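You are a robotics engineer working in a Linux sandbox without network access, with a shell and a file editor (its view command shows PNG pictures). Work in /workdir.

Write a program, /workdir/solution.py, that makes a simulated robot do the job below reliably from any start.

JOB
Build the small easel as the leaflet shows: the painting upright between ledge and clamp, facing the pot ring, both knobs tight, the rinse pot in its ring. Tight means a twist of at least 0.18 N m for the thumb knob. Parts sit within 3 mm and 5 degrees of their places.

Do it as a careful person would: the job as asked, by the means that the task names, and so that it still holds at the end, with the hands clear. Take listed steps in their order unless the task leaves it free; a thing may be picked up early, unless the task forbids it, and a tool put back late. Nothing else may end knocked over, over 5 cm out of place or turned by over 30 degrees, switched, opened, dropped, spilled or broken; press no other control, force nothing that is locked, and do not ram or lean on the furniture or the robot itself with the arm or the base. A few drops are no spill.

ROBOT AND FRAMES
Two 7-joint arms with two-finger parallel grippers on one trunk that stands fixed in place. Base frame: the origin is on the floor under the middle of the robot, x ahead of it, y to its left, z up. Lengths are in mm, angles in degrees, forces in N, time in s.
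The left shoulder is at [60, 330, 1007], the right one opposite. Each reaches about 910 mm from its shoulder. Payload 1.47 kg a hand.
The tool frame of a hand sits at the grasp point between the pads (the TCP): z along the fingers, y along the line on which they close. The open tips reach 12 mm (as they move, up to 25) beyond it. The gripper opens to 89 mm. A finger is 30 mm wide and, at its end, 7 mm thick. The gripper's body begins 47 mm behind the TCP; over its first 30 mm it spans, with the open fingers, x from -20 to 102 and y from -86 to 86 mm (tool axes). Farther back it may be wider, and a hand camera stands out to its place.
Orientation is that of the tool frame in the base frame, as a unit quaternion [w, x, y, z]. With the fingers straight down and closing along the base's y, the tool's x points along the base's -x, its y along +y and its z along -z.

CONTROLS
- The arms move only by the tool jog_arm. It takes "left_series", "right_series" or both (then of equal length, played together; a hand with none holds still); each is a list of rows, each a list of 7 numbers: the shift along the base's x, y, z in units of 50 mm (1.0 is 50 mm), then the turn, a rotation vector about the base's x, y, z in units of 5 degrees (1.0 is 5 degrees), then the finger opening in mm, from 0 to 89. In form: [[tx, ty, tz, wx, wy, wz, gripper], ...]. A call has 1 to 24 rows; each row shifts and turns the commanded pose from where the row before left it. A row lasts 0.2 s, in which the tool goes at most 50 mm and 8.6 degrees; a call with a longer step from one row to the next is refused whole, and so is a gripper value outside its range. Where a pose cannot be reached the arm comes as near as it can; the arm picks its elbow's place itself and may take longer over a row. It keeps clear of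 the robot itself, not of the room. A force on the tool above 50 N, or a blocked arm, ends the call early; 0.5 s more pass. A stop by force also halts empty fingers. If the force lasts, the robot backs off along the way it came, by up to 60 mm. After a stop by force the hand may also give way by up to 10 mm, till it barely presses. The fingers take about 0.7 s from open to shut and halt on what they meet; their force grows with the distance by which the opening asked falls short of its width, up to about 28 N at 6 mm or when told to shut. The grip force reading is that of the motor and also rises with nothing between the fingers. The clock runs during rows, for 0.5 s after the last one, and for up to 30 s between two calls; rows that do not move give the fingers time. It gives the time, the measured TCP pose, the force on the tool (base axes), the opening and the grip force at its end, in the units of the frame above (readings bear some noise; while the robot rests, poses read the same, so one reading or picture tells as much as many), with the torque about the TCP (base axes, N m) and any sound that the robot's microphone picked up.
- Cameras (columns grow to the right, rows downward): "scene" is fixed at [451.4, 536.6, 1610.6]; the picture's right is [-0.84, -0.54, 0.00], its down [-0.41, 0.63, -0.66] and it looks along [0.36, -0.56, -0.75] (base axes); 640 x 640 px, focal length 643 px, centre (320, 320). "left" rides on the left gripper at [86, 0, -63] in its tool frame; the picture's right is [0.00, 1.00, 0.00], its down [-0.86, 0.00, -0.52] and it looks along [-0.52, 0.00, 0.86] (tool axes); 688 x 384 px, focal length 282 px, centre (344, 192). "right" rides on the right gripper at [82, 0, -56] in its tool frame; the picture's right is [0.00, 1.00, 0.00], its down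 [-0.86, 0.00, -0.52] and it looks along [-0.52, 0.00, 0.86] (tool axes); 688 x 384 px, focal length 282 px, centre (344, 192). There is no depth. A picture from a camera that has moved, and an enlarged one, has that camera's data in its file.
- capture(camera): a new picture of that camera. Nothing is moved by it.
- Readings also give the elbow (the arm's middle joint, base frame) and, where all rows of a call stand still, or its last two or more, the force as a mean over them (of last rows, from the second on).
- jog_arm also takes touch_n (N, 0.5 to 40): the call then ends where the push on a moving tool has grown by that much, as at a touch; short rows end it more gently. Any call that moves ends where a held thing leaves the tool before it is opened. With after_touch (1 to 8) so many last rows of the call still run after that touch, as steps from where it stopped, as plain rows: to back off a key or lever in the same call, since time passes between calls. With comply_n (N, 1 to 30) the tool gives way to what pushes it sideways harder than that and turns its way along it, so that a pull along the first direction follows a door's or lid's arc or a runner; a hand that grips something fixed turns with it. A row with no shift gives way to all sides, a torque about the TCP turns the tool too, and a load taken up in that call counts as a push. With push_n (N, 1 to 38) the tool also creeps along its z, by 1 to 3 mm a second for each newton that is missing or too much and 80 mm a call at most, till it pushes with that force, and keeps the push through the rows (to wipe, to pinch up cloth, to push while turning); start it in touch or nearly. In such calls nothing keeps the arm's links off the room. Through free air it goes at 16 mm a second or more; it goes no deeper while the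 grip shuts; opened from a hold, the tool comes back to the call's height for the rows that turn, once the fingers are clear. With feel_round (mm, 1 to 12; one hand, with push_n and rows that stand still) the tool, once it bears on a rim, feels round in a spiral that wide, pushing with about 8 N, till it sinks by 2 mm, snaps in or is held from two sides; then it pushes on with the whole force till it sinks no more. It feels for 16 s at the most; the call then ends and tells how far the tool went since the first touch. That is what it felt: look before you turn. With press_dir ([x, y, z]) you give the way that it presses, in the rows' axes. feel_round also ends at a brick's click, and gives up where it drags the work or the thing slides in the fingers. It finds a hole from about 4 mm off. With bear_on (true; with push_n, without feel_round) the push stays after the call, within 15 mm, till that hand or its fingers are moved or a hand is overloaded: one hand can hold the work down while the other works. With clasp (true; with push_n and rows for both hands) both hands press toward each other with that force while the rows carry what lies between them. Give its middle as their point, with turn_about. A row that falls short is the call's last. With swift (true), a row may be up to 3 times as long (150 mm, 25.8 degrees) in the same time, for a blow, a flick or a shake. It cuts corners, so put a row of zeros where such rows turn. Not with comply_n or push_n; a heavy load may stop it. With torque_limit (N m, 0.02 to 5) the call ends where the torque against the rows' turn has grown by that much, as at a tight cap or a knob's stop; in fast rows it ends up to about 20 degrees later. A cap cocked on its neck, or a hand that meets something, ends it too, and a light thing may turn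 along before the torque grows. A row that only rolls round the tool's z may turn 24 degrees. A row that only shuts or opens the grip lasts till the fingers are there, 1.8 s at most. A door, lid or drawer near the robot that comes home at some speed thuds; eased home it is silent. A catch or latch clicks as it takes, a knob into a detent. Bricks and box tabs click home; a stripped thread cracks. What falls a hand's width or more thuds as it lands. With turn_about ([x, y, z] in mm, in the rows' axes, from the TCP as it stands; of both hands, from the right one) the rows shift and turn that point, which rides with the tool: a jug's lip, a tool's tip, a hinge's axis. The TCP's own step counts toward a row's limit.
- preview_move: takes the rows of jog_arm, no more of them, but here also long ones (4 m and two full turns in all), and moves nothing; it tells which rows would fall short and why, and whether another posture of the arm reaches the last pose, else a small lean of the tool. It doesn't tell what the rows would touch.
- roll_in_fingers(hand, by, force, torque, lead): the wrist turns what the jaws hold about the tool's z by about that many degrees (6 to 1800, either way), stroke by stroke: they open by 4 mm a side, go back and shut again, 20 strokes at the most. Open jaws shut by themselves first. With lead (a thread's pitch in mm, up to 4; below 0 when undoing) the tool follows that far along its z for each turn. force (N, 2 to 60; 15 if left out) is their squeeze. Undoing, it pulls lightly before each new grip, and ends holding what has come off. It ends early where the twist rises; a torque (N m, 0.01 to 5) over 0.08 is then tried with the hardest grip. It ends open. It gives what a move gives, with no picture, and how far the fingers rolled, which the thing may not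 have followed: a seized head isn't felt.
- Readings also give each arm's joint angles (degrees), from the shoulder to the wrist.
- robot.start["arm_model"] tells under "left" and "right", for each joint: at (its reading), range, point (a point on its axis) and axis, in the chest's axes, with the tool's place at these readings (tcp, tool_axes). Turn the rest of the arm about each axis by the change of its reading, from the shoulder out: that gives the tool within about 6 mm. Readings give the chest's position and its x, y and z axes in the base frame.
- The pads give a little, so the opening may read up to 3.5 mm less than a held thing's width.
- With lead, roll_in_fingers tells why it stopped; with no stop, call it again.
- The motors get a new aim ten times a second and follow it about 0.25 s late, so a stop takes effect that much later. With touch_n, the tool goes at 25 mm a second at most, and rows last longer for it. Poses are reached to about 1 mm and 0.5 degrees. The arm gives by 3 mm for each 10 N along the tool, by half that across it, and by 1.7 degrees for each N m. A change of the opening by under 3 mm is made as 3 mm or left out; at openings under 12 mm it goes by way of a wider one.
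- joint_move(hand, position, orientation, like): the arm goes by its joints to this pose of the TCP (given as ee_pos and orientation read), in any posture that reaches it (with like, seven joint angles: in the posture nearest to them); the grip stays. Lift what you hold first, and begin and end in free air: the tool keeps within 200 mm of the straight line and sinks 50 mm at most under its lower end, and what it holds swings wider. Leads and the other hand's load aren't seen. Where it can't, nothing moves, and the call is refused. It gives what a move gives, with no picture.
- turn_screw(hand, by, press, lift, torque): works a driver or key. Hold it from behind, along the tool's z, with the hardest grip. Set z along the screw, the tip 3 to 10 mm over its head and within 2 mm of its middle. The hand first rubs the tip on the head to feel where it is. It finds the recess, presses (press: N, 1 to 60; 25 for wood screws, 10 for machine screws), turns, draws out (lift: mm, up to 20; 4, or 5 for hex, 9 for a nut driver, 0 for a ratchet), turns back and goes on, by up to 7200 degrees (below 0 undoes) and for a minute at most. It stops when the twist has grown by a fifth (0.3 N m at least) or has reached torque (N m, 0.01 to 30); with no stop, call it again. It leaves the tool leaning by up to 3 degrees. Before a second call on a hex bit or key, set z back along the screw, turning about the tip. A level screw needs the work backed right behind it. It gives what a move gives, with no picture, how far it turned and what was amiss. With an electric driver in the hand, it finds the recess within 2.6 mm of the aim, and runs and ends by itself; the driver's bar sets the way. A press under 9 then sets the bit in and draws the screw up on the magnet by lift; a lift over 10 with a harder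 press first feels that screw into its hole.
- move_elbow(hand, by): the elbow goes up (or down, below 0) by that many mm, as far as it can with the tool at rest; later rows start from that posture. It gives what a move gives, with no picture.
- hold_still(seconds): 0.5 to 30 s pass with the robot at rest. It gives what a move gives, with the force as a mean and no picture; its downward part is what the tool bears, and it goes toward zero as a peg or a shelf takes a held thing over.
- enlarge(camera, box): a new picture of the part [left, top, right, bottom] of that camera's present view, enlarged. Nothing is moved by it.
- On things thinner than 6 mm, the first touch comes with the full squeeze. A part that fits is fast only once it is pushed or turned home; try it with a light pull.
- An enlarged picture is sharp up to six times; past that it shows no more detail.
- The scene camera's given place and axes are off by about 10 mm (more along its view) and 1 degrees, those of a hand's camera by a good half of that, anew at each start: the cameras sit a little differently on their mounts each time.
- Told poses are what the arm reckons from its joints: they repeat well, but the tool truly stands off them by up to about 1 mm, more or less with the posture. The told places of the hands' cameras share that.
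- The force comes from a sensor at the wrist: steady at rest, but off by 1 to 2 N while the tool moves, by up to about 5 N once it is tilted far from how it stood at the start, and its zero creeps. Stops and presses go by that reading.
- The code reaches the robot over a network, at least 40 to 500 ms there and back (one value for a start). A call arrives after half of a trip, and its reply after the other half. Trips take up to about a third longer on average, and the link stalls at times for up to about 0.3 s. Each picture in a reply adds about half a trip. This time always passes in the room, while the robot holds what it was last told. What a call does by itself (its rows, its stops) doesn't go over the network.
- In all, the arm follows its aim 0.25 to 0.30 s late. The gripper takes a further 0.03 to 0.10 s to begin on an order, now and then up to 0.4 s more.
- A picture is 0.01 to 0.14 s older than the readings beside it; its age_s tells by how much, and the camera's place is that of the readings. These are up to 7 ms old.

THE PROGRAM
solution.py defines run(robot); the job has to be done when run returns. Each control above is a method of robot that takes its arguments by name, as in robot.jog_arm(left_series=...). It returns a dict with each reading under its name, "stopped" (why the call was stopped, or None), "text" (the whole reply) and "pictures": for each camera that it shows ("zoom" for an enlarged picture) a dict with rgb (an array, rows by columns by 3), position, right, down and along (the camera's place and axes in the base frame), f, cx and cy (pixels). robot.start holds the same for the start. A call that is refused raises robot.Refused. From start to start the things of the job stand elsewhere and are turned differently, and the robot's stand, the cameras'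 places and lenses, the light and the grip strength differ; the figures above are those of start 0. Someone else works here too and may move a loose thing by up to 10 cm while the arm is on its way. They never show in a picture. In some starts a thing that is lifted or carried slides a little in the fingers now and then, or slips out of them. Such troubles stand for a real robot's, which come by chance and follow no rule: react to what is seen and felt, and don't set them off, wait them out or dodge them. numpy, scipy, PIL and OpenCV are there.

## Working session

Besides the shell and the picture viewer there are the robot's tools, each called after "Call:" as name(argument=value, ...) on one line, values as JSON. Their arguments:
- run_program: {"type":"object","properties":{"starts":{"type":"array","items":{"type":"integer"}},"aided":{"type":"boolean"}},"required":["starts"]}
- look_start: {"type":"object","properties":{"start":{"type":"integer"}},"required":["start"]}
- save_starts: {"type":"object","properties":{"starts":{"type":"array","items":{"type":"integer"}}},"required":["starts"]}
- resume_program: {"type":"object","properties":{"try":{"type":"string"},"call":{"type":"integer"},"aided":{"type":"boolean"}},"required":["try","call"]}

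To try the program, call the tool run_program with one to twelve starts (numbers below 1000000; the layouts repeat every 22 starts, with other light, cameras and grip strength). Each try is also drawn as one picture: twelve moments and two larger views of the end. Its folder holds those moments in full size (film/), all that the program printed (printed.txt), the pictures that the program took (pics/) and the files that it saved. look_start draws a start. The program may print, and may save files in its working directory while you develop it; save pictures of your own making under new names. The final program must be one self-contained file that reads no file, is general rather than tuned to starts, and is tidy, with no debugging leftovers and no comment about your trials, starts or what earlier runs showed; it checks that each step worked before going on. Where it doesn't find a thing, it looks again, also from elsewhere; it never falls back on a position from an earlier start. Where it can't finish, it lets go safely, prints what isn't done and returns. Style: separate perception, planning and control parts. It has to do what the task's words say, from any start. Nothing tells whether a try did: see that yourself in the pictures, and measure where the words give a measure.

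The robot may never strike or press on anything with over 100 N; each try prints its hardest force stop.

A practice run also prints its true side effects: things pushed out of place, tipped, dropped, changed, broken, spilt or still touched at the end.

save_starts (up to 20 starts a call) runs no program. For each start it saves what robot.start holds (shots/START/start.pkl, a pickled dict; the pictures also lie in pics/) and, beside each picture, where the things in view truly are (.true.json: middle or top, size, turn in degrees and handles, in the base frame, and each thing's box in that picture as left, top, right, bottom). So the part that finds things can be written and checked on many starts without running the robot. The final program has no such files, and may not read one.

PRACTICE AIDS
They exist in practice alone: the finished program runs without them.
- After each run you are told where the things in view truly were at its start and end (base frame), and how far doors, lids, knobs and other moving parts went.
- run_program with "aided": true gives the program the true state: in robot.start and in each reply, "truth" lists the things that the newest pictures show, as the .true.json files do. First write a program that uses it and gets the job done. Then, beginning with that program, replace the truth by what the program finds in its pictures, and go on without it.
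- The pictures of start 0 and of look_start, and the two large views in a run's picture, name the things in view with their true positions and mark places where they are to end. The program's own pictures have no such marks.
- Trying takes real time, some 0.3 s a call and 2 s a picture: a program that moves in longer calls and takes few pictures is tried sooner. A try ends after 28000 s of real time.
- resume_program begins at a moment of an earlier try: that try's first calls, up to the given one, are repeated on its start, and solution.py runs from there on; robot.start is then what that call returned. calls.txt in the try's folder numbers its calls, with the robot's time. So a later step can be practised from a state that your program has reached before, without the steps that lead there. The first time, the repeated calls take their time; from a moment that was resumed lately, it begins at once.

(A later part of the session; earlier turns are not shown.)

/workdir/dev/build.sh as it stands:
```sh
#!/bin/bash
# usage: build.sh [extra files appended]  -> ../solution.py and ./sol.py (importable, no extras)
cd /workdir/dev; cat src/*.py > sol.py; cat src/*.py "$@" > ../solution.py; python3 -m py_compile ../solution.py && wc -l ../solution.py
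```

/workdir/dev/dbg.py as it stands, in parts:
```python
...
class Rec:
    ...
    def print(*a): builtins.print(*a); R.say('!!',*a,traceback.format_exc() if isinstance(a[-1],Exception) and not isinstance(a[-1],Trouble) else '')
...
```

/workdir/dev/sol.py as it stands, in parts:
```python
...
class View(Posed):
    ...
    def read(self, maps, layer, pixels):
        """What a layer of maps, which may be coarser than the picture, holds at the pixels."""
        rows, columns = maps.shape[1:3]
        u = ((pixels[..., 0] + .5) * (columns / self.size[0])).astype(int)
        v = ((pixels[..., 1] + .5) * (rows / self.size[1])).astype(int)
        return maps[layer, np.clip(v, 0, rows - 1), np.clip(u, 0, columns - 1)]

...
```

```bash
cd /workdir/dev; cat src/40_planning.py src/45_ways.py | head -c 29500
```

```text
# ======================================================================================
# Planning: grasps, postures and free ways
# ======================================================================================
Grasp = namedtuple("Grasp", "T width cost")             # T: the tool in the part's frame
Route = namedtuple("Route", "poses postures out cost")  # in to a seat, then out by the shift `out`
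Move = namedtuple("Move", "arm thing grasp seat pick place cost hook", defaults=[None])
OPEN_TO_PICK, OPEN_TO_LEAVE = 22., 14.      # the fingers open this much beyond a part's width
LIFT = 55.
AWKWARD = 9.                # a move that costs more is better made in two stages
LEVEL = ("base", "pot")     # these are carried level
WORKING_PLACE = shift(600, -75, TABLE_Z) @ turn(Z, 23)      # about here both arms reach the mast tops


class Seat:
    """A pose that a part has or is to get, and the way into it as shifts from that pose."""

    def __init__(self, T, way=(Z * LIFT,), on_table=True, straight=False, guided=0.):
        self.T, self.way, self.on_table = T, list(way), on_table
        self.straight = straight    # the tool has to point along the part's axis
        self.guided = guided        # from this height down, the part runs on a mast or in a socket
        self.up = unit(way[-1])

    def turned(self, S):
        return Seat(self.T @ S, self.way, self.on_table, self.straight, self.guided)

    def shifts(self, spacing=45.):
        return spread(self.way + [np.zeros(3)], spacing)


def table_seat(thing, T):
    """The seat of a part on the table; a hand has to rise farther to clear one that stands on end."""
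    on_end = thing.kind in BRIDGES and abs(T[2, 0]) > .9
    return Seat(T, [Z * (thing.shape.radius + 35 if on_end else LIFT)])


def seat_for(world, kind, number):
    """The seat of a part on the easel as it now stands; there are two each for some kinds."""
    base = world.one("base").T
    if kind == "pot":
        return Seat(base @ RING, [Z * 40, Z * 20], False)
    if kind == "mast":
        T = (base @ MAST_FRAME @ shift(MAST_X * (1, -1)[number], 0, -17) @ turn(X, -MAST_PLAY)
             @ shift(z=-16.7))
        return Seat(T, [T[:3, 2] * 62, T[:3, 2] * 41], False, guided=15)
    masts = {mast.place: mast.T for mast in world.all("mast") if mast.mounted}
    feet, marks = (np.array([apply(masts[k], Z * z) for k in (0, 1)])
                   for z in (0, max(HEIGHTS[kind], MAST_WOOD)))
    if kind in ("spacer", "knob"):
        feet, marks = feet[[number]], marks[[number]]
    up = unit(marks.mean(0) - feet.mean(0))
    T = frame(feet.mean(0) + up * HEIGHTS[kind], base[:3, 1], up)
    if kind == "painting":
        return Seat(T @ shift(y=-18), [up * 35 - T[:3, 1] * 25, up * 15], False)
    clear = MAST_TIP + 6 - HEIGHTS[kind]
    return Seat(T, [up * (clear + 16), up * clear], False, kind == "knob",
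                MAST_WOOD - 13 - HEIGHTS[kind])


def entry_of(thing, seat):
    """The point to look at when a part is about to go into its seat."""
    middle = apply(seat.T, thing.shape.middle) + seat.way[-1]
    return middle - seat.up * dict(mast=130, painting=50).get(thing.kind, 15)


def cheapest(moves):
    return min(filter(None, moves), key=lambda move: move.cost, default=None)


def first_of(moves):
    return next(filter(None, moves), None)


def spread(points, spacing):
    """Points along a broken line, its corners included."""
    return np.array([points[0]] + [a + (b - a) * t for a, b in zip(points, points[1:]) for t in
                                   np.linspace(0, 1, int(norm(b - a) / spacing) + 2)[1:]])


def padded(balls):
    """Balls with a margin that grows with their size: the fingers are known best."""
    return balls + np.clip(balls[..., 3:] * .3, 1.5, 12) * [0, 0, 0, 1]


def strain(q):
    """How awkward postures are."""
    beyond = np.maximum(0, np.maximum(EASY_LOW - q, q - EASY_HIGH))
    across = np.maximum(0, q[..., 0] - 55) * (q[..., 1] > -10)     # the elbow is before the chest
    folded = np.maximum(0, 15 - q[..., 5])                          # the wrist is bent backward
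    return (((beyond / 13) ** 2).sum(-1) + (across / 20) ** 2 + (folded / 25) ** 2
            + (q[..., 2] / 90) ** 2 + (q[..., 4] / 200) ** 2)


def stretch_cost(arm, T):
    """A quick guess at the strain of tool poses, from the wrist's distance alone."""
    axis = T[..., :3, 2]
    v = arm.shoulder - T[..., :3, 3] + (LINKS[5, 2] + LINKS[6, 2]) * axis
    far = np.hypot((v * axis).sum(-1), norm(np.cross(v, axis), axis=-1) + LINKS[5, 0])
    cost = (np.maximum(far - 600, 0) / 25) ** 2 + (np.maximum(330 - far, 0) / 40) ** 2
    return np.where(far < 646, cost, np.inf)


def grasps_of(shape, arm, grips=None):
    """The ways to hold a part, rated by how much of the pads bears and how far from its middle."""
    grasps = []
    for axis, width, points in grips or shape.grips:
        tip = finger_tip(width)
        around = frame((0, 0, 0), Z if abs(axis[2]) < .9 else X, axis)
        aims = [around[:3, :3] @ heading(angle) for angle in np.arange(0, 360, 7.5)]
        T = np.array([frame((0, 0, 0), side * axis, aim) for aim in aims for side in (-1, 1)])
        T = np.concatenate([moved(T, point - (tip - depth) * T[:, :3, 2])
                            for point in points for depth in (-11, -8, -4, 0, 4, 8, 13)])
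        pads = np.array([(x, 0, tip - z, 0) for x in np.arange(-14, 15, 2)
                         for z in np.arange(1, 32, 2)], float)
        spots = carried(T, pads)[..., :3]
        bears = box_distances(spots, shape.boxes).min(-1) < 0
        count = np.maximum(bears.sum(1), 1)
        lever = norm((spots * bears[..., None]).sum(1) / count[:, None] - shape.middle, axis=1)
        aside = (pads[:, 0] * bears).sum(1) / count
        cost = (1 + (lever / 70) ** 2) * 100 / count + (aside / 8) ** 2
        if shape.round:     # the pads have to bear across the part's axis
            inner = (np.abs(pads[:, 0]) < 11) & (pads[:, 2] < tip - 4)
            count *= (bears & inner & (norm(spots[..., :2], axis=-1) < 1.5)).any(1)
        body = arm.hand_balls(width)
        free = clearance(carried(T, padded(body[body[:, 2] < tip - 45])), shape.boxes) > 0
        grasps += [Grasp(T[k], width, cost[k]) for k in np.flatnonzero(free & (count >= 28))]
    return grasps


class Planner:
    """Works out where the arms can go in the world as it is believed to be."""

    def __init__(self, world):
        self.world = world
        self.known_grasps = {}
        self.refused = {hand: [] for hand in HANDS}     # postures, each with the other arm's
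        self.missed = []                                # tool poses at which a grip failed
        self.chance = np.random.default_rng(0)

    def grasps(self, thing):
        if thing.kind not in self.known_grasps:
            self.known_grasps[thing.kind] = grasps_of(thing.shape, self.world.arms["left"])
        return self.known_grasps[thing.kind]

    def bar(self, arm, q):
        self.refused[arm.name].append(np.r_[q, self.world.arms[OTHER[arm.name]].q])

    def barred(self, arm, q):
        """Which of the postures q (..., 7) the robot has refused with the other arm as it is."""
        refused = np.reshape(self.refused[arm.name], (-1, 14))
        still = np.abs(refused[:, 7:] - self.world.arms[OTHER[arm.name]].q).max(1) < 12
        return (np.abs(q[..., None, :] - refused[still, :7]).max(-1) < 12).any(-1)

    def ways_out(self, seat, T):
        """Shifts by which open hands at the poses T might leave a seat."""
        up = np.broadcast_to(seat.up, T[..., :3, 2].shape)
        if seat.on_table:
            return [up * norm(seat.way[0])]
        back = -T[..., :3, 2]
        aside = back - up * (back * up).sum(-1, keepdims=True)
        return [back * 60, unit(unit(aside) + .5 * up) * 65]

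    def rate_hands(self, arm, thing, seat, grasps):
        """For each grasp, a guess at the cost of the hand at a seat, and its best way out."""
        others = self.world.boxes(without=[thing])
        everything = others + thing.boxes(seat.T)
        T = seat.T @ np.array([grasp.T for grasp in grasps])
        widths = np.array([grasp.width for grasp in grasps])
        shifts = seat.shifts(25.)
        cost = stretch_cost(arm, moved(T[:, None], shifts[[0, -1]])).max(1)
        misses = sum((norm(T[:, :3, 3] - M[:3, 3], axis=1) < 12) & (T[:, :3, 2] @ M[:3, 2] > .97)
                     for M in self.missed) * seat.on_table
        cost = np.where((T[:, 2, 2] > .3) | (misses > 1), np.inf, cost + 2 * misses)
        if seat.straight:   # turned so that the wrist has half a turn of screwing before it
            away = unit(seat.T[:3, 3] - arm.shoulder)
            cost[(T[:, :3, 2] @ seat.T[:3, 2] > -.999) | (T[:, :3, 1] @ away < .5)] = np.inf
        outs = np.zeros((len(T), 3))
        for width in set(widths):
            shut = padded(arm.hand_balls(width))
            opened = padded(arm.hand_balls(width + (OPEN_TO_PICK if seat.on_table else OPEN_TO_LEAVE)))
            left = np.flatnonzero(np.isfinite(cost) & (widths == width))
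            room = np.full(len(T), 99.)
            for balls, v, boxes in [(shut, shifts[-1], others), (opened, shifts[-1], everything)] + [
                    (shut, v, others) for v in shifts[:-1]]:
                if len(left):
                    room[left] = np.minimum(room[left], clearance(carried(moved(T[left], v), balls), boxes))
                    cost[left[room[left] < 0]] = np.inf
                    left = left[room[left] >= 0]
            best = np.full(len(left), -np.inf)
            for out in self.ways_out(seat, T[left]) if len(left) else []:
                gaps = [clearance(carried(moved(T[left], out * t), opened), everything)
                        for t in (.2, .45, .7, 1)]
                usable = (np.min(gaps, 0) >= 0) & np.isfinite(stretch_cost(arm, moved(T[left], out)))
                better = usable & (gaps[-1] > best)
                best[better], outs[left[better]] = gaps[-1][better], out[better]
            cost[left] += np.where(best > 4, .5 / (1 + room[left]), np.inf)
        return cost, outs

    def chain(self, arm, poses, near=None):
        """The best postures along tool poses, and their cost; None where there are none."""
        def worth(q):
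            return strain(q) + (0 if near is None else (np.abs(q - near).max(-1) / 160) ** 2)
        q = arm.inverse(poses[0])
        q = q[~self.barred(arm, q)]
        q = q[np.argsort(worth(q))[:60:5]]
        if not len(q):
            return None
        chains, fine = [], np.ones(len(q), bool)
        for T in poses:
            q, arrived = arm.follow(q, T)
            fine &= arrived & ((q > JOINT_LOW + 4) & (q < JOINT_HIGH - 4)).all(1) & (q[:, 3] > 27)
            if not fine.any():
                return None
            chains.append(q)
        chains = np.stack(chains, 1)[fine]
        room = clearance(padded(arm.link_balls(chains))[..., 3:, :], self.world.boxes()).min(1)
        cost = worth(chains[:, 0]) / 2 + strain(chains).max(1) / 2 + 8 / (4 + np.maximum(room, 0))
        cost[(room < 0) | (chains[:, 0, 3] > 150) | (chains[:, 0, 5] > 120)] = np.inf
        return (chains[cost.argmin()], cost.min()) if np.isfinite(cost.min()) else None

    def route(self, arm, seat, G, out, near=None):
        """The postures for going into a seat, with the tool at G in the part's frame, and out."""
        poses = moved(seat.T @ G, np.vstack([seat.shifts(), out / 2, out]))
        found = self.chain(arm, poses, near)
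        return found and Route(poses, found[0], out, found[1])

    def options(self, arm, thing, seat, grasps):
        """Every (cost, grasp, way out) that suits the hand at a seat, best first."""
        cost, outs = self.rate_hands(arm, thing, seat, grasps)
        return sorted(((cost[k] + grasps[k].cost, grasps[k], outs[k])
                       for k in np.flatnonzero(np.isfinite(cost))), key=lambda option: option[0])

    def direct_move(self, thing, seat, origin=None, grasps=None, turns=None, enough=8):
        """The best way to bring a part into a seat with one grasp, or None."""
        origin, pairs = origin or table_seat(thing, thing.T), []
        for arm in self.world.arms.values():
            picks = self.options(arm, thing, origin, grasps or self.grasps(thing))[:400]
            for S in (turns or thing.shape.same) if picks else []:
                goal = seat.turned(S)
                cost, outs = self.rate_hands(arm, thing, goal, [pick[1] for pick in picks])
                pairs += [(picks[k][0] + cost[k], arm, picks[k][1], goal, picks[k][2], outs[k])
                          for k in np.flatnonzero(np.isfinite(cost))]
        moves, tried = [], []
        for guess, arm, grasp, goal, up, out in sorted(pairs, key=lambda pair: pair[0]):
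            ends = np.r_[(origin.T @ grasp.T)[:3, :3].ravel(), (goal.T @ grasp.T)[:3, :3].ravel(),
                         grasp.T[:3, 3] / 150, arm.sense]
            if tried and norm(np.array(tried) - ends, axis=1).min() < .2:
                continue
            tried.append(ends)
            pick = self.route(arm, origin, grasp.T, up)
            place = pick and self.route(arm, goal, grasp.T, out, near=pick.postures[-1])
            if place:
                halfway = arm.forward((pick.postures[-1] + place.postures[0]) / 2)[0]
                swerve = apart(halfway, blend(pick.poses[-1], place.poses[0], .5))[1]
                cost = guess + pick.cost + place.cost + (swerve / (15 if thing.kind in LEVEL else 70)) ** 2
                moves.append(Move(arm, thing, grasp, goal, pick, place, cost))
            if len(moves) >= enough or len(tried) >= 60:
                break
        return cheapest(moves)

    def adjusting(self, thing, seat):
        """The move that takes hold of a mounted part and sets it right in its seat, or None."""
        lifted = [seat.up * 3]
        return self.direct_move(thing, Seat(seat.T, lifted, False, seat.straight),
                                Seat(thing.T, lifted, False), turns=[np.eye(4)])

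    def nudging(self, spot, way, slants):
        """An arm and its route for touching a spot with its shut fingers, or None.

        The tip moves along `way`, and the tool slants from that by one of the given angles.
        """
        side, boxes, options = frame((0, 0, 0), Z, way), self.world.boxes(), []
        T = np.array([side @ turn(heading(azimuth), slant) @ turn(Z, roll) for slant in slants
                      for azimuth in range(0, 360 if slant else 1, 30) for roll in range(0, 360, 15)])
        T = T[T[:, 2, 2] < 0]
        for arm in self.world.arms.values():
            balls = arm.hand_balls(0)
            tips = carried(T, balls[balls[:, 3] < 4])
            tips = tips[..., :3] + tips[..., 3:] * way
            ahead = tips @ way
            leading = (ahead > ahead.max(1, keepdims=True) - .1)[..., None]
            on = moved(T, spot - (tips * leading).sum(1) / leading.sum(1))
            poses = moved(on[:, None], np.outer((-35, 0), way))
            room = clearance(carried(poses, padded(balls[balls[:, 3] > 4])), boxes).min(1)
            cost = stretch_cost(arm, poses).max(1) + 6 / np.maximum(room, 1e-3)
            for k in np.argsort(cost)[:30]:
                found = cost[k] < 20 and self.chain(arm, poses[k], near=arm.q)
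                if found:
                    options.append((arm, Route(poses[k], found[0], -35 * way, cost[k] + found[1])))
        return min(options, key=lambda option: option[1].cost, default=None)

    def placing(self, arm, seat):
        """The move that brings what an arm holds into a seat, or None."""
        grasp = Grasp(inv(arm.in_hand), arm.gap, 0.)
        for cost, _, out in self.options(arm, arm.held, seat, [grasp]):
            place = self.route(arm, seat, grasp.T, out, near=arm.q)
            return place and Move(arm, arm.held, grasp, seat, None, place, cost + place.cost)
        return None

    def spare_places(self, thing, most=30):
        """Poses on free parts of the table, those in easy reach of both arms and off its edge first."""
        shape, boxes = thing.shape, self.world.boxes(without=[thing])[1:]
        if thing.kind != "base":
            boxes += self.world.one("base").boxes(WORKING_PLACE)
        spots = grid((self.world.table_edge + 50, -520), (800, 340), 20)
        reach = np.max([norm(spots - arm.shoulder, axis=1) for arm in self.world.arms.values()], 0)
        rests = shape.rests[ANY_WAY if shape.rest_like(thing.T) and thing.kind != "painting" else USUAL_WAY]
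        places = []
        for spot in spots[np.argsort(reach + 1.6 * np.maximum(0, self.world.table_edge + 110 - spots[:, 0]))]:
            T = (pose(spot) @ turn(Z, self.chance.uniform(0, 360))
                 @ rests[self.chance.integers(len(rests)) * (len(places) % 2)])
            balls = carried(T, shape.balls)
            if (balls[:, 0].min() > self.world.table_edge + 25 and clearance(balls, boxes) > 30
                    and all(sum(apart(T, other)) > 50 for other in places)):
                places.append(T)
                if len(places) == most:
                    break
        return places

    def relay(self, thing, seat, limit=np.inf):
        """A move to a place from which a part can be brought to its seat at a cost within the limit."""
        def uprightness(T):
            return max((T @ S)[2, :3] @ thing.shape.rests[0][2, :3] for S in thing.shape.same)
        righting, grasps, overturned = None, self.grasps(thing), thing.shape.rest_like(thing.T) > 0
        if overturned and thing.shape.edge_grips:
            grasps = grasps + grasps_of(thing.shape, self.world.arms["left"], thing.shape.edge_grips)
        for T in self.spare_places(thing, 90 if overturned else 30):
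            first = self.direct_move(thing, table_seat(thing, T), grasps=grasps, enough=3)
            second = first and self.direct_move(thing, seat, table_seat(thing, T), enough=3)
            if second and max(first.cost, second.cost) < limit:
                return first
            if first and uprightness(T) > uprightness(thing.T) + .5:
                righting = righting or first
        return righting

    def clearing(self, thing):
        """A move that takes a close neighbour of a part to a free place, or None."""
        balls = carried(thing.T, thing.shape.balls)
        for other in self.world.standing(without=[thing]):
            if (not other.mounted and other.kind not in ("painting", "stand", "leaflet")
                    and clearance(balls, other.boxes()) < 25):
                move = first_of(self.direct_move(other, Seat(T), enough=3) for T in self.spare_places(other))
                if move:
                    return move
        return None

    def putting_down(self, arm):
        """A move that sets down what an arm holds on a free part of the table, or None."""
        places = self.spare_places(arm.held, 120)
        for drop, T, S in itertools.product((0, 5, 12), places, arm.held.shape.same):
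            move = self.placing(arm, table_seat(arm.held, moved(T @ S, Z * drop)))
            if move:
                return move._replace(seat=Seat(T @ S))
        return None

    def towing(self, base, target):
        """A move that drags the base, without turning it, a stretch toward a pose; or None."""
        boxes = self.world.boxes(without=self.world.going_with(base))[1:]
        way = (target - base.T)[:3, 3] * [1, 1, 0]
        way *= 65 / max(norm(way), 65)
        goals = [moved(base.T, way + np.cross(Z, way) * aside) for aside in (0, .15, -.15, .3, -.3)]
        goal = max(goals, key=lambda T: min(clearance(carried(T, base.shape.balls), boxes), 15))
        from_end, moves = Seat(base.T, [base.T[:3, :3] @ (-50, 0, 12)], False), []
        for grips, here in ((RING_GRIPS, Seat(base.T)), (BLOCK_END_GRIPS, from_end)):
            move = self.direct_move(base, here, here, grasps_of(base.shape, self.world.arms["left"], grips))
            there = here.turned(inv(base.T) @ goal)
            place = move and self.route(move.arm, there, move.grasp.T, move.place.out, move.pick.postures[-1])
            moves.append(place and move._replace(seat=there, place=place, cost=move.cost + place.cost))
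        return cheapest(moves)

    def hook(self, move, front, tilt):
        """The route on which the far finger tips the painting forward into a move's grasp."""
        arm, T, G = move.arm, move.thing.T, move.grasp.T
        others, best = self.world.boxes(without=[move.thing]), None
        dip = 130 - apply(G, [(x, 0, finger_tip(50)) for x in (-16, 16)])[:, 2].min()
        corner = shift(0, -front * 8.5, 130)
        for pitch, gap in itertools.product(tilt + np.arange(0, 36, 6), (44, 56, 68, 80)):
            start = (T @ corner @ turn(X, -front * pitch) @ inv(corner)
                     @ moved(G, (0, front * (gap / 2 - 11), dip - 17)))
            poses = [moved(start, Z * z) for z in (LIFT, 25, 10)]
            poses = np.array(poses + [blend(start, move.pick.poses[-3], t) for t in np.linspace(0, 1, 5)]
                             + list(move.pick.poses[-2:]))
            hand = carried(poses, arm.hand_balls(gap))
            if clearance(hand[:4], move.thing.boxes()).min() > 1.5 and clearance(hand, others).min() > 10:
                found = self.chain(arm, poses, near=move.pick.postures[0])
                if found and (not best or found[1] + pitch / 30 + gap / 60 < best[0].cost):
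                    best = Route(poses, found[0], move.pick.out, found[1] + pitch / 30 + gap / 60), gap
        return best

    def tilting_move(self, painting, seat):
        """The move for a painting that is out of reach till it is tipped forward with its stand."""
        to_robot = self.world.arms["right"].shoulder - painting.middle
        front = np.sign(to_robot @ painting.T[:3, 1])
        pivot, moves = shift(0, front * 35, -STAND_FOOT), []
        for tilt in range(6, 33, 4):
            T = painting.T @ pivot @ turn(X, -front * tilt) @ inv(pivot)
            move = self.direct_move(painting, seat, Seat(T, [T[:3, 2] * LIFT]), enough=4)
            hook = move and self.hook(move, front, tilt)
            if hook:
                cost = move.cost - move.pick.cost + hook[0].cost + tilt / 8
                moves.append(move._replace(pick=hook[0], hook=hook[1], cost=cost))
        return cheapest(moves)

    def next_move(self, things, seat):
        """The best move that brings one of the things into the seat, or else nearer to that."""
        def best(plan, *limit):
            return cheapest(plan(thing, seat, *limit) for thing in things)
        move = best(self.direct_move)
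        if things[0].kind == "painting":
            move = move or best(self.tilting_move)
        elif move and move.cost > AWKWARD:
            move = best(self.relay, AWKWARD - 3) or move
        move = move or best(self.relay) or first_of(map(self.clearing, things))
        if not move:
            raise Trouble(f"the {things[0].kind} cannot be reached")
        return move

    def room(self, arm, q):
        """The least gap that an arm and its load have in the postures q (n, 7)."""
        hand = carried(arm.forward(q)[0], arm.load_balls())
        balls = np.concatenate([arm.link_balls(q)[:, 3:], hand], 1)
        other = self.world.arms[OTHER[arm.name]].balls()
        return np.minimum(clearance(balls, self.world.boxes()),
                          gap_between(balls[:, balls[0, :, 3] > 7], other[other[:, 3] > 7]) - 15)

    def via_postures(self, arm, ends, extra):
        """Postures to pass through: round both ends, along the tool's straight line, and by chance."""
        found = []
        for q in ends:
            T = arm.forward(q)[0]
            inward = unit((arm.shoulder - T[:3, 3]) * [1, 1, 0])
            for v in (Z, Z + inward, inward + Z / 3, -T[:3, 2]):
                at = np.array([q])
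                for distance in (40, 80, 130, 190, 260):
                    at, arrived = arm.follow(at, moved(T, unit(v) * distance))
                    if not arrived[0]:
                        break
                    found.append(at[0])
            found += [q + np.array([0, -lift, 0, bend, 0, wrist, 0])
                      for lift in (15, 30, 45) for bend in (-10, 15) for wrist in (0, lift - bend)]
        mix = self.chance.uniform(0, 1, (extra, 1)) + self.chance.normal(0, .25, (extra, 7))
        found += list(ends[0] + (ends[1] - ends[0]) * mix + self.chance.normal(0, 16, (extra, 7))
                      + [0, -8, 0, 0, 0, 0, 0])
        A, B = arm.forward(np.array(ends))[0]
        marks = [(t, Z * lift) for t in (.2, .35, .5, .65, .8) for lift in (10, 50, 110, 190)]
        marks += [(t, self.chance.uniform((-200, -200, 0), (100, 200, 0)) + Z * self.chance.exponential(90))
                  for t in self.chance.uniform(0, 1, extra)]
        for t, aside in marks:
            q = arm.inverse(moved(blend(A, B, t), aside))
            found += list(q[np.argsort(norm(q - ends[0] - (ends[1] - ends[0]) * t, axis=1))[:1]])
        q = np.array(found)
        q = q[((q > JOINT_LOW + 5) & (q < JOINT_HIGH - 5)).all(1) & (q[:, 5] < 118)
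              & (q[:, 3] > 32) & (q[:, 3] < 150) & ~self.barred(arm, q)]
        return q[self.room(arm, q) > 15]

    def leg_cost(self, arm, a, b, margin):
        """What a straight move in the joints costs beyond its length; infinite if it is not free."""
        for spacing in (9, 1.5):
            t = np.linspace(0, 1, int(np.abs(b - a).max() / spacing) + 3)[:, None]
            q = a + (b - a) * t
            T = arm.forward(q)[0]
            p, room = T[:, :3, 3], self.room(arm, q)
            wanted = np.minimum(margin, np.minimum(room[0] - 2 + .15 * norm(p - p[0], axis=1),
                                                   room[-1] - 2 + .15 * norm(p - p[-1], axis=1)))
            if ((room < wanted).any() or p[:, 2].min() < min(p[0, 2], p[-1, 2]) - 40
                    or norm(p - p[0] - (p[-1] - p[0]) * t, axis=1).max() > 180
                    or self.barred(arm, q[np.abs(q - a).max(1) > 15]).any()):
                return np.inf
        cost = 2 * max(0, 30 - np.percentile(room, 30))
        if arm.held:    # should it slip, it is to land on the table, and from no great height
            load = (T @ arm.in_hand @ np.r_[arm.held.shape.middle, 1])[:, :3]
            outside = np.maximum(0, self.world.table_edge + 60 + (load[:, 2] - TABLE_Z) / 6 - load[:, 0])
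            cost += outside.mean() * np.abs(b - a).max() / 15 + outside.max() / 2
            cost += .5 * max(0, load[:, 2].max() - max(load[0, 2], load[-1, 2]))
            cost += 3 * max(0, 10 - q[:, 5].min())
            if arm.held.kind in LEVEL:
                cost += 300 * max(0, .9 - (T @ arm.in_hand)[:, 2, 2].min())
        return cost

    def way(self, arm, goal):
        """Postures that lead from where the arm is to the goal by free straight moves, or None."""
        for extra, margin in ((20, 22), (60, 18), (160, 12)):
            q = np.vstack([arm.q, goal, self.via_postures(arm, [arm.q, goal], extra)])
            weights = 45 + norm((q[:, None] - q) * [1, 1, .8, .8, .5, .5, .3], axis=-1)
            checked = np.eye(len(q), dtype=bool)
            while True:
                spent = (checked.sum() - len(q)) / (2 * (250 + 5 * extra))
                guessed = np.where(checked, weights, weights * (1 + 3 * spent) if spent < 1 else np.inf)
                before = dijkstra(np.where(np.isfinite(guessed), guessed, 0), indices=0,
                                  return_predecessors=True)[1]
                if before[1] < 0:
                    break
                nodes = [1]
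                while nodes[0]:
                    nodes.insert(0, before[nodes[0]])
                legs = [(i, j) for i, j in zip(nodes, nodes[1:]) if not checked[i, j]]
                if not legs:
                    return q[nodes[1:]]
                for i, j in legs:
                    weights[i, j] = weights[j, i] = weights[i, j] + self.leg_cost(arm, q[i], q[j], margin)
                    checked[i, j] = checked[j, i] = True
        return None

    def escape(self, arm):
        """The shift that best takes a hand away from what is close round it, or None if it is free."""
        boxes, balls, back = self.world.boxes(), arm.load_balls(), -arm.T[:3, 2]
        if clearance(carried(arm.T, balls), boxes) > 15:
            return None

        def worth(v):
            poses = moved(arm.T, np.outer((.2, .45, .7, 1), v))
            gaps = clearance(carried(poses, balls), boxes)
            return gaps[-1] + 10 * np.minimum(gaps, 0).sum() - min(stretch_cost(arm, poses[-1]), 200)
        return max(60 * unit([back, back + Z, Z, unit(back * [1, 1, 0]) + Z / 2]), key=worth)

    def aiming(self, arm, target, toward, distance, roll=0., dip=20.):
        """The tool pose whose camera sees the target from that side, `dip` off the tool's axis."""
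        z = -unit(toward)
        up = Z if abs(z[2]) < .97 else unit((target - arm.shoulder) * [1, 1, 0])
        R = (frame((0, 0, 0), np.cross(z, up), z) @ turn(Z, roll) @ turn(Y, dip))[:3, :3]
        return pose(target - z * distance - R @ arm.lens[:3, 3], R)

    def route_balls(self, arm, route, gap=FULL_GAP):
        """Balls that cover an arm all along a route."""
        balls = np.concatenate([arm.link_balls(route.postures),
                                carried(route.poses, arm.hand_balls(gap))], 1).reshape(-1, 4)
        return balls[balls[:, 3] >
```

```bash
cd /workdir/dev; sleep 100; cat /tmp/t49.txt | cut -c1-250; tail -12 /tmp/f2.txt | cut -c1-200; awk 'length>110{print FILENAME": "FNR": "length}' src/*.py; python3 - <<'E'
import ast,re,collections
s=open('sol.py').read(); t=ast.parse(s)
words=collections.Counter(re.findall(r'[A-Za-z_]\w*',s))
for n in ast.walk(t):
    if isinstance(n,(ast.FunctionDef,ast.ClassDef)) and words[n.name]<2: print('unused',n.name)
    if isinstance(n,ast.Name) and isinstance(n.ctx,ast.Store) and words[n.id]<2: print('unused name',n.id)
    if isinstance(n,ast.FunctionDef):
        st={x.id for x in ast.walk(n) if isinstance(x,ast.Name) and isinstance(x.ctx,ast.Store)}|{a.arg for a in n.args.args}
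        ld={x.id for x in ast.walk(n) if isinstance(x,ast.Name) and isinstance(x.ctx,ast.Load)}
        for v in st-ld-{'_','self'}: print('local unused',n.name,v)
print(re.findall(r'.*(?:open\(|pickle|truth|debug|TODO|start \d|trial).*',s))
E
```

```text
034_start87 cpu 73 mem 390 missing [] leaflet 1 scene [11.6 -0.5 -8.3 -0.1 -0.5  0.9] was [11.7 -0.5 -8.3 -0.1 -0.5  0.9] sup 0.93
    bas 0.0/0 lea 0.0/0 cla 0.0/0 led 0.0/0 pai 0.0/0 sta 0.0/0 pot 0.0/0 mas 0.0/0 rai 0.0/0 mas 0.0/0 spa 0.0/0 kno 0.0/4 spa 0.0/0 kno 0.1/2
The easel is built.
1 [ 605. -116.] 30 bas>:r1 mas:l2 mas:r2 spa:l2 spa:r2 FLIP3 [relay ledge 8s] led>:l2[537. 324.]r4 w21 led:l6 pai^14:r4 FLIP1 [relay clamp 7s] cla>:r4[ 661. -354.]r4 w51 cla:r2 n:l1.2 n:r1.1 n:r0.9 n:
NO RELAY 2 ledge [683.8 150.3 766. ] [ 605. -104.] 29.999999999999996 {'left': (0, 154), 'right': (0, 154)}
Trouble: the ledge cannot be reached
NO RELAY 2 ledge [683.8 150.3 766. ] [ 605. -104.] 29.999999999999996 {'left': (0, 154), 'right': (0, 154)}
Trouble: the ledge cannot be reached
NO RELAY 2 ledge [683.8 150.3 766. ] [ 605. -104.] 29.999999999999996 {'left': (0, 154), 'right': (0, 154)}
Trouble: the ledge cannot be reached
NO RELAY 2 ledge [683.8 150.3 766. ] [ 605. -104.] 29.999999999999996 {'left': (0, 154), 'right': (0, 154)}
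Trouble: the ledge cannot be reached
The easel is built.
2 [ 605. -104.] 30 bas>:l6 mas:l3 mas:r2 spa:l2 spa:r2 FLIP3 [relay ledge 4s] [relay ledge 3s] [relay ledge 3s] [relay ledge 4s] [relay ledge 2s] led>:l2[530. 127.]r4 w21 led:l3 pai^18:r5 FLIP1 [relay
[]
```

```bash
cd /workdir/dev; pkill -f f2.py; sleep 45; cat /tmp/t49.txt | cut -c1-250; grep -c built /tmp/f2.txt; grep -i "not done" /tmp/f2.txt; rm -rf src_040; cp -r src src_040; ./build.sh dbg.py o_flip.py
```

```text
034_start87 cpu 73 mem 390 missing [] leaflet 1 scene [11.6 -0.5 -8.3 -0.1 -0.5  0.9] was [11.7 -0.5 -8.3 -0.1 -0.5  0.9] sup 0.93
    bas 0.0/0 lea 0.0/0 cla 0.0/0 led 0.0/0 pai 0.0/0 sta 0.0/0 pot 0.0/0 mas 0.0/0 rai 0.0/0 mas 0.0/0 spa 0.0/0 kno 0.0/4 spa 0.0/0 kno 0.1/2
035_start78 cpu 74 mem 421 missing [] leaflet 1 scene [ -9.3  -2.8 -16.9   0.7  -0.5  -0.2] was [ -9.4  -2.7 -16.9   0.7  -0.5  -0.2] sup 0.89
    bas 0.0/0 lea 0.0/0 cla 0.0/0 led 0.0/0 pai 0.0/0 sta 0.0/0 rai 0.0/0 mas 0.0/0 pot 0.0/0 mas 0.0/0 kno 0.0/0 spa 0.0/0 spa 0.0/0 kno 0.0/0
3
2906 ../solution.py
```

Call:
run_program(starts=[102,97], aided=true)

```text
start 102: the program ran to its end; ended at 697 s after 347 calls; force stops 0; side effects: none; picture: runs/040_start102/film.png
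truly, at the start (base frame, mm): easel base middle [736.0, -107.0, 769.0], turned -94.0 degrees; easel mast middle [720.0, 59.0, 748.0], turned -92.0 degrees; spacer block middle [554.0, 221.0, 753.0], turned -106.0 degrees; easel mast middle [655.0, -273.0, 748.0], turned -90.0 degrees; spacer block middle [593.0, 333.0, 753.0], turned -116.0 degrees; canvas ledge middle [657.0, 127.0, 750.0], turned -1.0 degrees; balloon painting middle [888.0, -336.0, 813.0], turned -103.0 degrees; canvas clamp middle [630.0, -342.0, 750.0], turned 0.0 degrees; head rail middle [645.0, -447.0, 747.0], turned 32.0 degrees; rinse pot middle [758.0, 249.0, 765.0], turned -64.0 degrees; thumb knob middle [648.0, 203.0, 749.0], turned -98.0 degrees; thumb knob middle [649.0, 269.0, 749.0], turned -71.0 degrees
truly, at the end (base frame, mm): easel base middle [605.0, -98.0, 769.0], turned 25.0 degrees; easel mast middle [537.0, -83.0, 889.0], turned 25.0 degrees; spacer block middle [544.0, -97.0, 807.0], turned -155.0 degrees; easel mast middle [637.0, -36.0, 889.0], turned 25.0 degrees; spacer block middle [643.0, -51.0, 807.0], turned -65.0 degrees; canvas ledge middle [596.0, -77.0, 825.0], turned -155.0 degrees; balloon painting middle [593.0, -73.0, 901.0], turned 25.0 degrees; canvas clamp middle [583.0, -53.0, 966.0], turned 25.0 degrees; head rail middle [645.0, -447.0, 747.0], turned 32.0 degrees; rinse pot middle [758.0, 249.0, 765.0], turned -64.0 degrees; thumb knob middle [803.0, 297.0, 749.0], turned -73.0 degrees
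Trouble: the ledge slipped out of the right hand
Trouble: forgotten on purpose
The easel is built.

start 97: the program ran to its end; ended at 623 s after 335 calls; force stops 0; side effects: none; picture: runs/040_start97/film.png
truly, at the start (base frame, mm): easel base middle [651.0, -95.0, 769.0], turned -72.0 degrees; easel mast middle [686.0, 75.0, 748.0], turned -90.0 degrees; spacer block middle [539.0, 181.0, 753.0], turned -111.0 degrees; easel mast middle [642.0, -272.0, 748.0], turned -91.0 degrees; spacer block middle [547.0, 309.0, 753.0], turned -124.0 degrees; canvas ledge middle [694.0, 142.0, 750.0], turned -8.0 degrees; balloon painting middle [825.0, -412.0, 813.0], turned -126.0 degrees; canvas clamp middle [644.0, -352.0, 750.0], turned -9.0 degrees; head rail middle [642.0, -458.0, 747.0], turned 15.0 degrees; rinse pot middle [741.0, 249.0, 765.0], turned -75.0 degrees; thumb knob middle [666.0, 233.0, 749.0], turned -101.0 degrees; thumb knob middle [665.0, 319.0, 749.0], turned -100.0 degrees
truly, at the end (base frame, mm): easel base middle [606.0, -98.0, 769.0], turned 30.0 degrees; easel mast middle [633.0, -33.0, 889.0], turned -60.0 degrees; spacer block middle [545.0, -103.0, 807.0], turned -150.0 degrees; easel mast middle [538.0, -89.0, 889.0], turned 30.0 degrees; spacer block middle [640.0, -47.0, 807.0], turned -60.0 degrees; canvas ledge middle [595.0, -78.0, 832.0], turned 30.0 degrees; balloon painting middle [594.0, -73.0, 901.0], turned 30.0 degrees; canvas clamp middle [583.0, -53.0, 966.0], turned 30.0 degrees; rinse pot middle [741.0, 249.0, 765.0], turned -75.0 degrees; thumb knob middle [666.0, 233.0, 749.0], turned -101.0 degrees; thumb knob middle [665.0, 319.0, 749.0], turned -100.0 degrees; canvas stand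 middle [820.0, -408.0, 760.0], turned -125.0 degrees
Trouble: forgotten on purpose
Trouble: the clamp could not be gripped
Trouble: the clamp lies elsewhere
The easel is built.
```

```bash
cd /workdir/dev; grep -n "^==\|^#\|^!!" ../runs/040_start102/log.txt | cut -c1-220 | sed -n '/spacer 1/,/painting 0/p' | head -80; echo; grep -n "^==\|^#\|^!!" ../runs/040_start97/log.txt | cut -c1-220 | sed -n '/flip ledge/,$p' | head -70
```

```text
213:== mount spacer 1 call 152 t=255
214:# next_move left [553.8 221.8 753. ] cost 1.9 table False hook None toolz [0.17, 0.58, -0.79] -> [0.61, 0.12, -0.78] cpu 0.5
221:# before_pick spacer [554.1 221.2 752.9] err [ 0.1  0.2 -0.1] yaw -15.6/-106.0 tilt 0.0/0 cpu 0.7
224:# between_fingers True spa:1.00/34 cpu 0.0
232:# before_placing spacer [ 524.6  -52.3 1053.1] err [-0.4  0.7  1.1] yaw -64.7/-155.0 tilt 10.9/11 | bas:0.96/143 mas:0.93/293 mas:0.94/230 spa:0.96/80 spa:0.88/60 cpu 0.7
237:# before_placing spacer [ 523.3  -55.5 1051.6] err [-0.7  0.5  0.6] yaw -64.8/-155.0 tilt 10.7/11 | bas:0.96/142 mas:0.92/293 mas:0.92/235 spa:0.97/88 spa:0.80/59 cpu 0.7
241:# lower height 1.7 lateral [ 0.4 -0.2] cpu 0.0
242:# work_down 1.7271393654349525 cpu 0.0
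248:# after_placing True spacer [544.3 -97.3 807.2] err [ 0.3 -0.3  0.2] yaw 25.1/-155.0 tilt 10.7/10 | bas:0.93/328 mas:0.88/129 mas:0.98/38 spa:0.91/214 spa:0.84/77 | 0  cpu 0.2
249:#> flip ledge [4, 5] ('left', array([560.3,  93.8, 850. ]), np.float64(2.2), 52)
257:# before_pick ledge [656.8 126.8 750.7] err [-0.2 -0.2  0.7] yaw -0.6/-1.0 tilt 0.2/0 cpu 1.1
260:# between_fingers True led:0.97/108 cpu 0.0
267:# lower height -0.2 lateral [ 0.2 -0.3] cpu 0.0
270:#> flip ledge [np.int64(1)] ('right', array([631. , 110.6, 756.5]), np.float64(10.6), 52)
276:# before_pick ledge [572.1  98.7 850.1] err [0.1 0.7 0.1] yaw 56.1/72.0 tilt 89.9/90 cpu 3.0
279:# between_fingers True led:0.92/37 cpu 0.0
283:!! Trouble: the ledge slipped out of the right hand 
284:== recover ledge 0 call 206 t=363
292:# find_on_easel ledge 0 None cpu 5.1
293:== find_missing [ 602.6   83.6 1017.5] call 213 t=371
311:# find_missing [] cpu 66.9
312:#> found ledge [561.3 216.8 750.8] err [-2.7  1.8  3.8] yaw 55.2/-127.0 tilt 0.1/172 rest 0 propped False
314:#> truth canvas ledge [564.0, 215.0, 747.0] tilt 172;
315:== mount ledge 0 call 231 t=411
316:# next_move left [561.3 216.8 750.8] cost 5.3 table False hook None toolz [0.22, 0.31, -0.92] -> [0.42, 0.0, -0.91] cpu 0.3
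323:# before_pick ledge [564.3 217.8 750.8] err [0.3 2.8 3.8] yaw 53.5/-127.0 tilt 0.1/172 cpu 1.0
326:# between_fingers True led:0.51/154 cpu 0.0
334:# before_placing ledge [ 577.9  -41.  1051.8] err [0.9 3.  3.8] yaw 24.8/-156.0 tilt 9.4/162 | bas:0.94/260 mas:0.92/207 mas:0.92/178 spa:0.93/123 spa:0.94/99 led:0.58/429 cpu 0.8
339:# before_placing ledge [ 578.5  -36.2 1049.2] err [0.5 2.8 3.2] yaw 25.1/-155.0 tilt 10.5/161 | bas:0.91/253 mas:0.92/208 mas:0.88/181 spa:0.89/125 spa:0.89/97 led:0.57/435 cpu 0.8
343:# lower height -3.9 lateral [ 0.6 -0.9] cpu 0.0
344:# work_down -3.8599683093326447 cpu 0.0
350:# after_placing True ledge [595.5 -77.2 831.8] err [0.5 0.8 6.8] yaw 25.0/-155.0 tilt 10.8/170 | bas:0.88/263 mas:0.83/150 mas:0.84/38 spa:0.40/11 spa:1.00/9 led:0.57/262 | 0  cpu 0.2
351:== mount painting 0 call 258 t=483
471:== mount spacer 1 call 345 t=690
472:== mount ledge 0 call 345 t=690
473:== mount painting 0 call 345 t=690

209:#> flip ledge [4, 5] ('left', array([541.3,  72.2, 850. ]), np.float64(2.5), 52)
214:# before_pick ledge [693.9 141.7 750.8] err [-0.1 -0.3  0.8] yaw -8.4/-8.0 tilt 0.2/0 cpu 1.1
217:# between_fingers True led:0.98/113 cpu 0.0
224:# lower height -0.4 lateral [ 0.3 -0.1] cpu 0.0
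227:#> flip ledge [np.int64(3)] None
228:!! Trouble: forgotten on purpose 
229:== recover ledge 0 call 164 t=280
239:# find_on_easel ledge 0 None cpu 4.9
240:== find_missing None call 173 t=323
254:# find_missing [] cpu 50.5
255:#> found ledge [552.2  79.4 850.2] err [ 0.2 -0.6  0.2] yaw -54.7/85.0 tilt 90.0/90 rest 4 propped False
257:#> truth canvas ledge [552.0, 80.0, 850.0] tilt 90;
258:== mount ledge 0 call 187 t=348
259:# next_move left [552.2  79.4 850.2] cost 2.7 table False hook None toolz [-0.2, -0.68, -0.71] -> [0.68, 0.24, -0.7] cpu 0.7
266:# before_pick ledge [551.9  79.4 850.2] err [-0.1 -0.6  0.2] yaw -46.6/85.0 tilt 89.9/90 cpu 2.8
269:# between_fingers True led:0.96/23 cpu 0.0
277:# before_placing ledge [ 574.7  -41.5 1049.9] err [-0.3 -0.5 -0.1] yaw 30.4/31.0 tilt 10.5/10 | bas:0.96/318 mas:0.91/298 mas:0.92/273 spa:0.87/84 spa:0.88/163 led:0.93/271 cpu 0.7
281:# lower height 0.7 lateral [ 0.9 -1.2] cpu 0.0
282:# work_down 0.6616915932349836 cpu 0.0
288:# after_placing True ledge [595.2 -78.6 831.5] err [ 0.2  0.4 -0.5] yaw 30.1/30.0 tilt 10.9/10 | bas:0.91/340 mas:0.95/145 mas:0.92/207 spa:0.66/42 spa:0.75/29 led:0.92/325 | 0  cpu 0.2
289:== mount painting 0 call 210 t=423
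290:# next_move right [ 826.9 -413.5  812.6] cost 4.3 table False hook 44 toolz [0.28, -0.03, -0.96] -> [-0.02, -0.23, -0.97] cpu 4.2
298:# before_pick painting [ 825.5 -412.7  812.6] err [ 0.5 -0.7 -0.4] yaw -124.9/-126.0 tilt 0.5/90 cpu 0.8
301:# between_fingers True pai:0.98/69 cpu 0.0
310:# before_placing painting [604.2 -91.4 938.2] err [ 1.2 -0.4  0.2] yaw 30.6/30.0 tilt 11.7/79 | bas:0.97/266 mas:0.95/270 mas:0.96/190 spa:0.75/61 spa:0.76/52 led:0.97/349 pai:0.85/196 cpu 0.7
314:# lower height 1.9 lateral [0.2 0.5] cpu 0.0
315:# work_down 1.9359829628793024 cpu 0.0
321:# after_placing True painting [592.9 -76.6 900.6] err [ 0.9 -2.6 -0.4] yaw 29.9/30.0 tilt 11.8/79 | bas:0.98/294 pai:0.90/238 mas:0.97/240 mas:0.98/221 spa:0.79/61 spa:0.68/56 led:0.97/296 | 0 pai[-2.1  0.1 -0.  -0.9
328:# inspect [] | bas:0.98/203 pai:0.80/185 mas:0.91/160 mas:0.95/151 spa:0.48/40 spa:0.56/40 led:0.99/196 | pai[-2.   0.7 -0.  -0.5 -0.7 -0.1]
329:#    painting [592.9 -75.8 900.8] err [ 0.9 -1.8 -0.2] yaw 30.2/30.0 tilt 11.6/79 cpu 0.9
337:# nudge ((np.float64(-90.0), 0, 60), array([1., 0., 0.]), (40, 55, 70), 0.0, 6) cpu 0.3
344:# inspect [] | bas:0.93/352 pai:0.75/337 mas:0.88/267 mas:0.84/238 spa:0.56/44 spa:0.53/45 led:0.95/322 | pai[ 2.9  1.2  0.1  0.1 -0.8 -0. ]
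345:#    painting [596.5 -72.3 900.4] err [ 0.5 -0.3 -0.6] yaw 30.3/30.0 tilt 10.9/79 cpu 1.0
353:# nudge ((np.float64(90.0), 0, 60), array([-1., -0., -0.]), (40, 55, 70), 0.7, 6) cpu 0.3
361:# inspect [] | bas:0.94/351 pai:0.84/308 mas:0.88/211 mas:0.91/263 spa:0.58/44 spa:0.51/50 led:0.97/259 | pai[ 0.8  1.   0.  -0.5 -0.6 -0.2]
362:#    painting [594.8 -74.5 900.4] err [ 0.8 -1.5 -0.6] yaw 30.1/30.0 tilt 11.2/79 cpu 1.1
363:#> flip clamp [4, 5] ('right', array([581.4, 111.9, 820. ]), np.float64(4.4), 51)
368:# before_pick clamp [ 643.9 -352.1  749.6] err [-0.1 -0.1 -0.4] yaw -9.1/-9.0 tilt 0.2/0 cpu 0.7
372:!! Trouble: the clamp could not be gripped 
373:== recover clamp 0 call 275 t=527
374:== find_missing None call 275 t=527
375:# find_missing [] cpu 0.0
376:== mount clamp 0 call 275 t=527
377:# next_move right [ 643.9 -352.1  749.6] cost 1.3 table False hook None toolz [0.0, 0.0, -1.0] -> [0.08, -0.17, -0.98] cpu 0.2
383:# before_pick clamp [ 581.7 -292.1  749.9] err [-0.3 -0.1 -0.1] yaw -7.3/-7.0 tilt 0.1/0 cpu 1.6
384:!! Trouble: the clamp lies elsewhere 
385:== recover clamp 0 call 280 t=535
386:== find_missing None call 280 t=535
387:# find_missing [] cpu 0.0
388:== mount clamp 0 call 280 t=535
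389:# next_move right [ 581.7 -292.1  749.9] cost 1.2 table False hook None toolz [0.0, -0.0, -1.0] -> [0.08, -0.17, -0.98] cpu 0.3
395:# before_pick clamp [ 581.8 -292.2  749.8] err [-0.2 -0.2 -0.2] yaw -7.4/-7.0 tilt 0.1/0 cpu 0.8
398:# between_fingers True cla:0.96/112 cpu 0.0
406:# before_placing clamp [ 577.   -41.5 1049.2] err [ 0.  -0.5  0.2] yaw 30.3/30.0 tilt 11.1/11 | bas:0.97/219 pai:0.95/194 mas:0.96/200 mas:0.90/211 spa:0.85/44 spa:0.80/49 led:0.97/223 cla:0.92/323 cpu 0.8
410:# lower height -0.5 lateral [ 0.4 -0.3] cpu 0.0
411:# work_down -0.49907498197024797 cpu 0.0
417:# after_placing True clamp [584.2 -54.8 966.6] err [ 0.2 -0.8 -0.4] yaw 29.9/30.0 tilt 15.9/16 | bas:0.96/257 cla:0.90/321 pai:0.95/113 mas:0.95/202 mas:0.88/261 spa:0.81/35 spa:0.78/50 led:0.97/201 | 0 cla[ 0.5 -0.1
424:# inspect [] | bas:0.92/288 cla:0.91/385 pai:0.85/215 mas:0.91/184 mas:0.87/266 spa:0.78/50 spa:0.80/50 led:0.97/316 | cla[ 0.4  0.2  0.  -4.8 -0.2 -0.4] pai[ 1.1  0.8  0.1 -0.2 -0.8  0.3]
425:#    clamp [583.6 -54.4 966. ] err [-0.4 -0.4 -1. ] yaw 29.9/30.0 tilt 15.6/16 painting [594.9 -74.1 900.1] err [ 0.9 -1.1 -0.9] yaw 30.7/30.0 tilt 11.0/79 cpu 0.9
432:# nudge ((0, -7, 100), array([0., 1., 0.]), (25, 40, 55), 2.5, 2.5) cpu 0.3
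440:# nudge ((0, -31.7, 20), array([ 0.,  1., -1.]), (0,), 3, 4) cpu 0.2
447:# inspect [] | bas:0.82/187 cla:0.97/254 pai:0.82/108 mas:0.84/201 mas:0.78/189 spa:0.92/34 spa:0.82/42 led:0.94/200 | cla[ 0.2  0.6  0.2 -0.2 -0.3 -0.5] pai[ 1.   0.7  0.1  0.1 -0.9 -0.4]
448:#    clamp [583.4 -53.5 966.5] err [ 0.4 -0.5  0.5] yaw 29.8/30.0 tilt 11.3/11 painting [595.2 -73.8 900.8] err [ 1.2 -0.8 -0.2] yaw 29.9/30.0 tilt 10.9/79 cpu 0.8
454:# inspect [] | bas:0.94/198 cla:0.96/263 pai:0.95/163 mas:0.93/186 mas:0.94/132 spa:0.80/46 spa:0.88/47 led:0.93/261 | cla[ 0.3  0.7  0.1 -0.4 -0.2 -0.6] pai[ 1.   0.4  0.1 -0.2 -0.8  0.2]
455:#    clamp [583.3 -54.2 966.7] err [ 0.3 -1.2  0.7] yaw 29.6/30.0 tilt 11.2/11 painting [595.2 -74.6 900.9] err [ 1.2 -1.6 -0.1] yaw 30.5/30.0 tilt 11.0/79 cpu 0.9
456:== mount mast 0 call 332 t=613
457:== mount mast 1 call 332 t=613
458:== mount spacer 0 call 332 t=613
459:== mount spacer 1 call 332 t=613
460:== mount ledge 0 call 332 t=613
```

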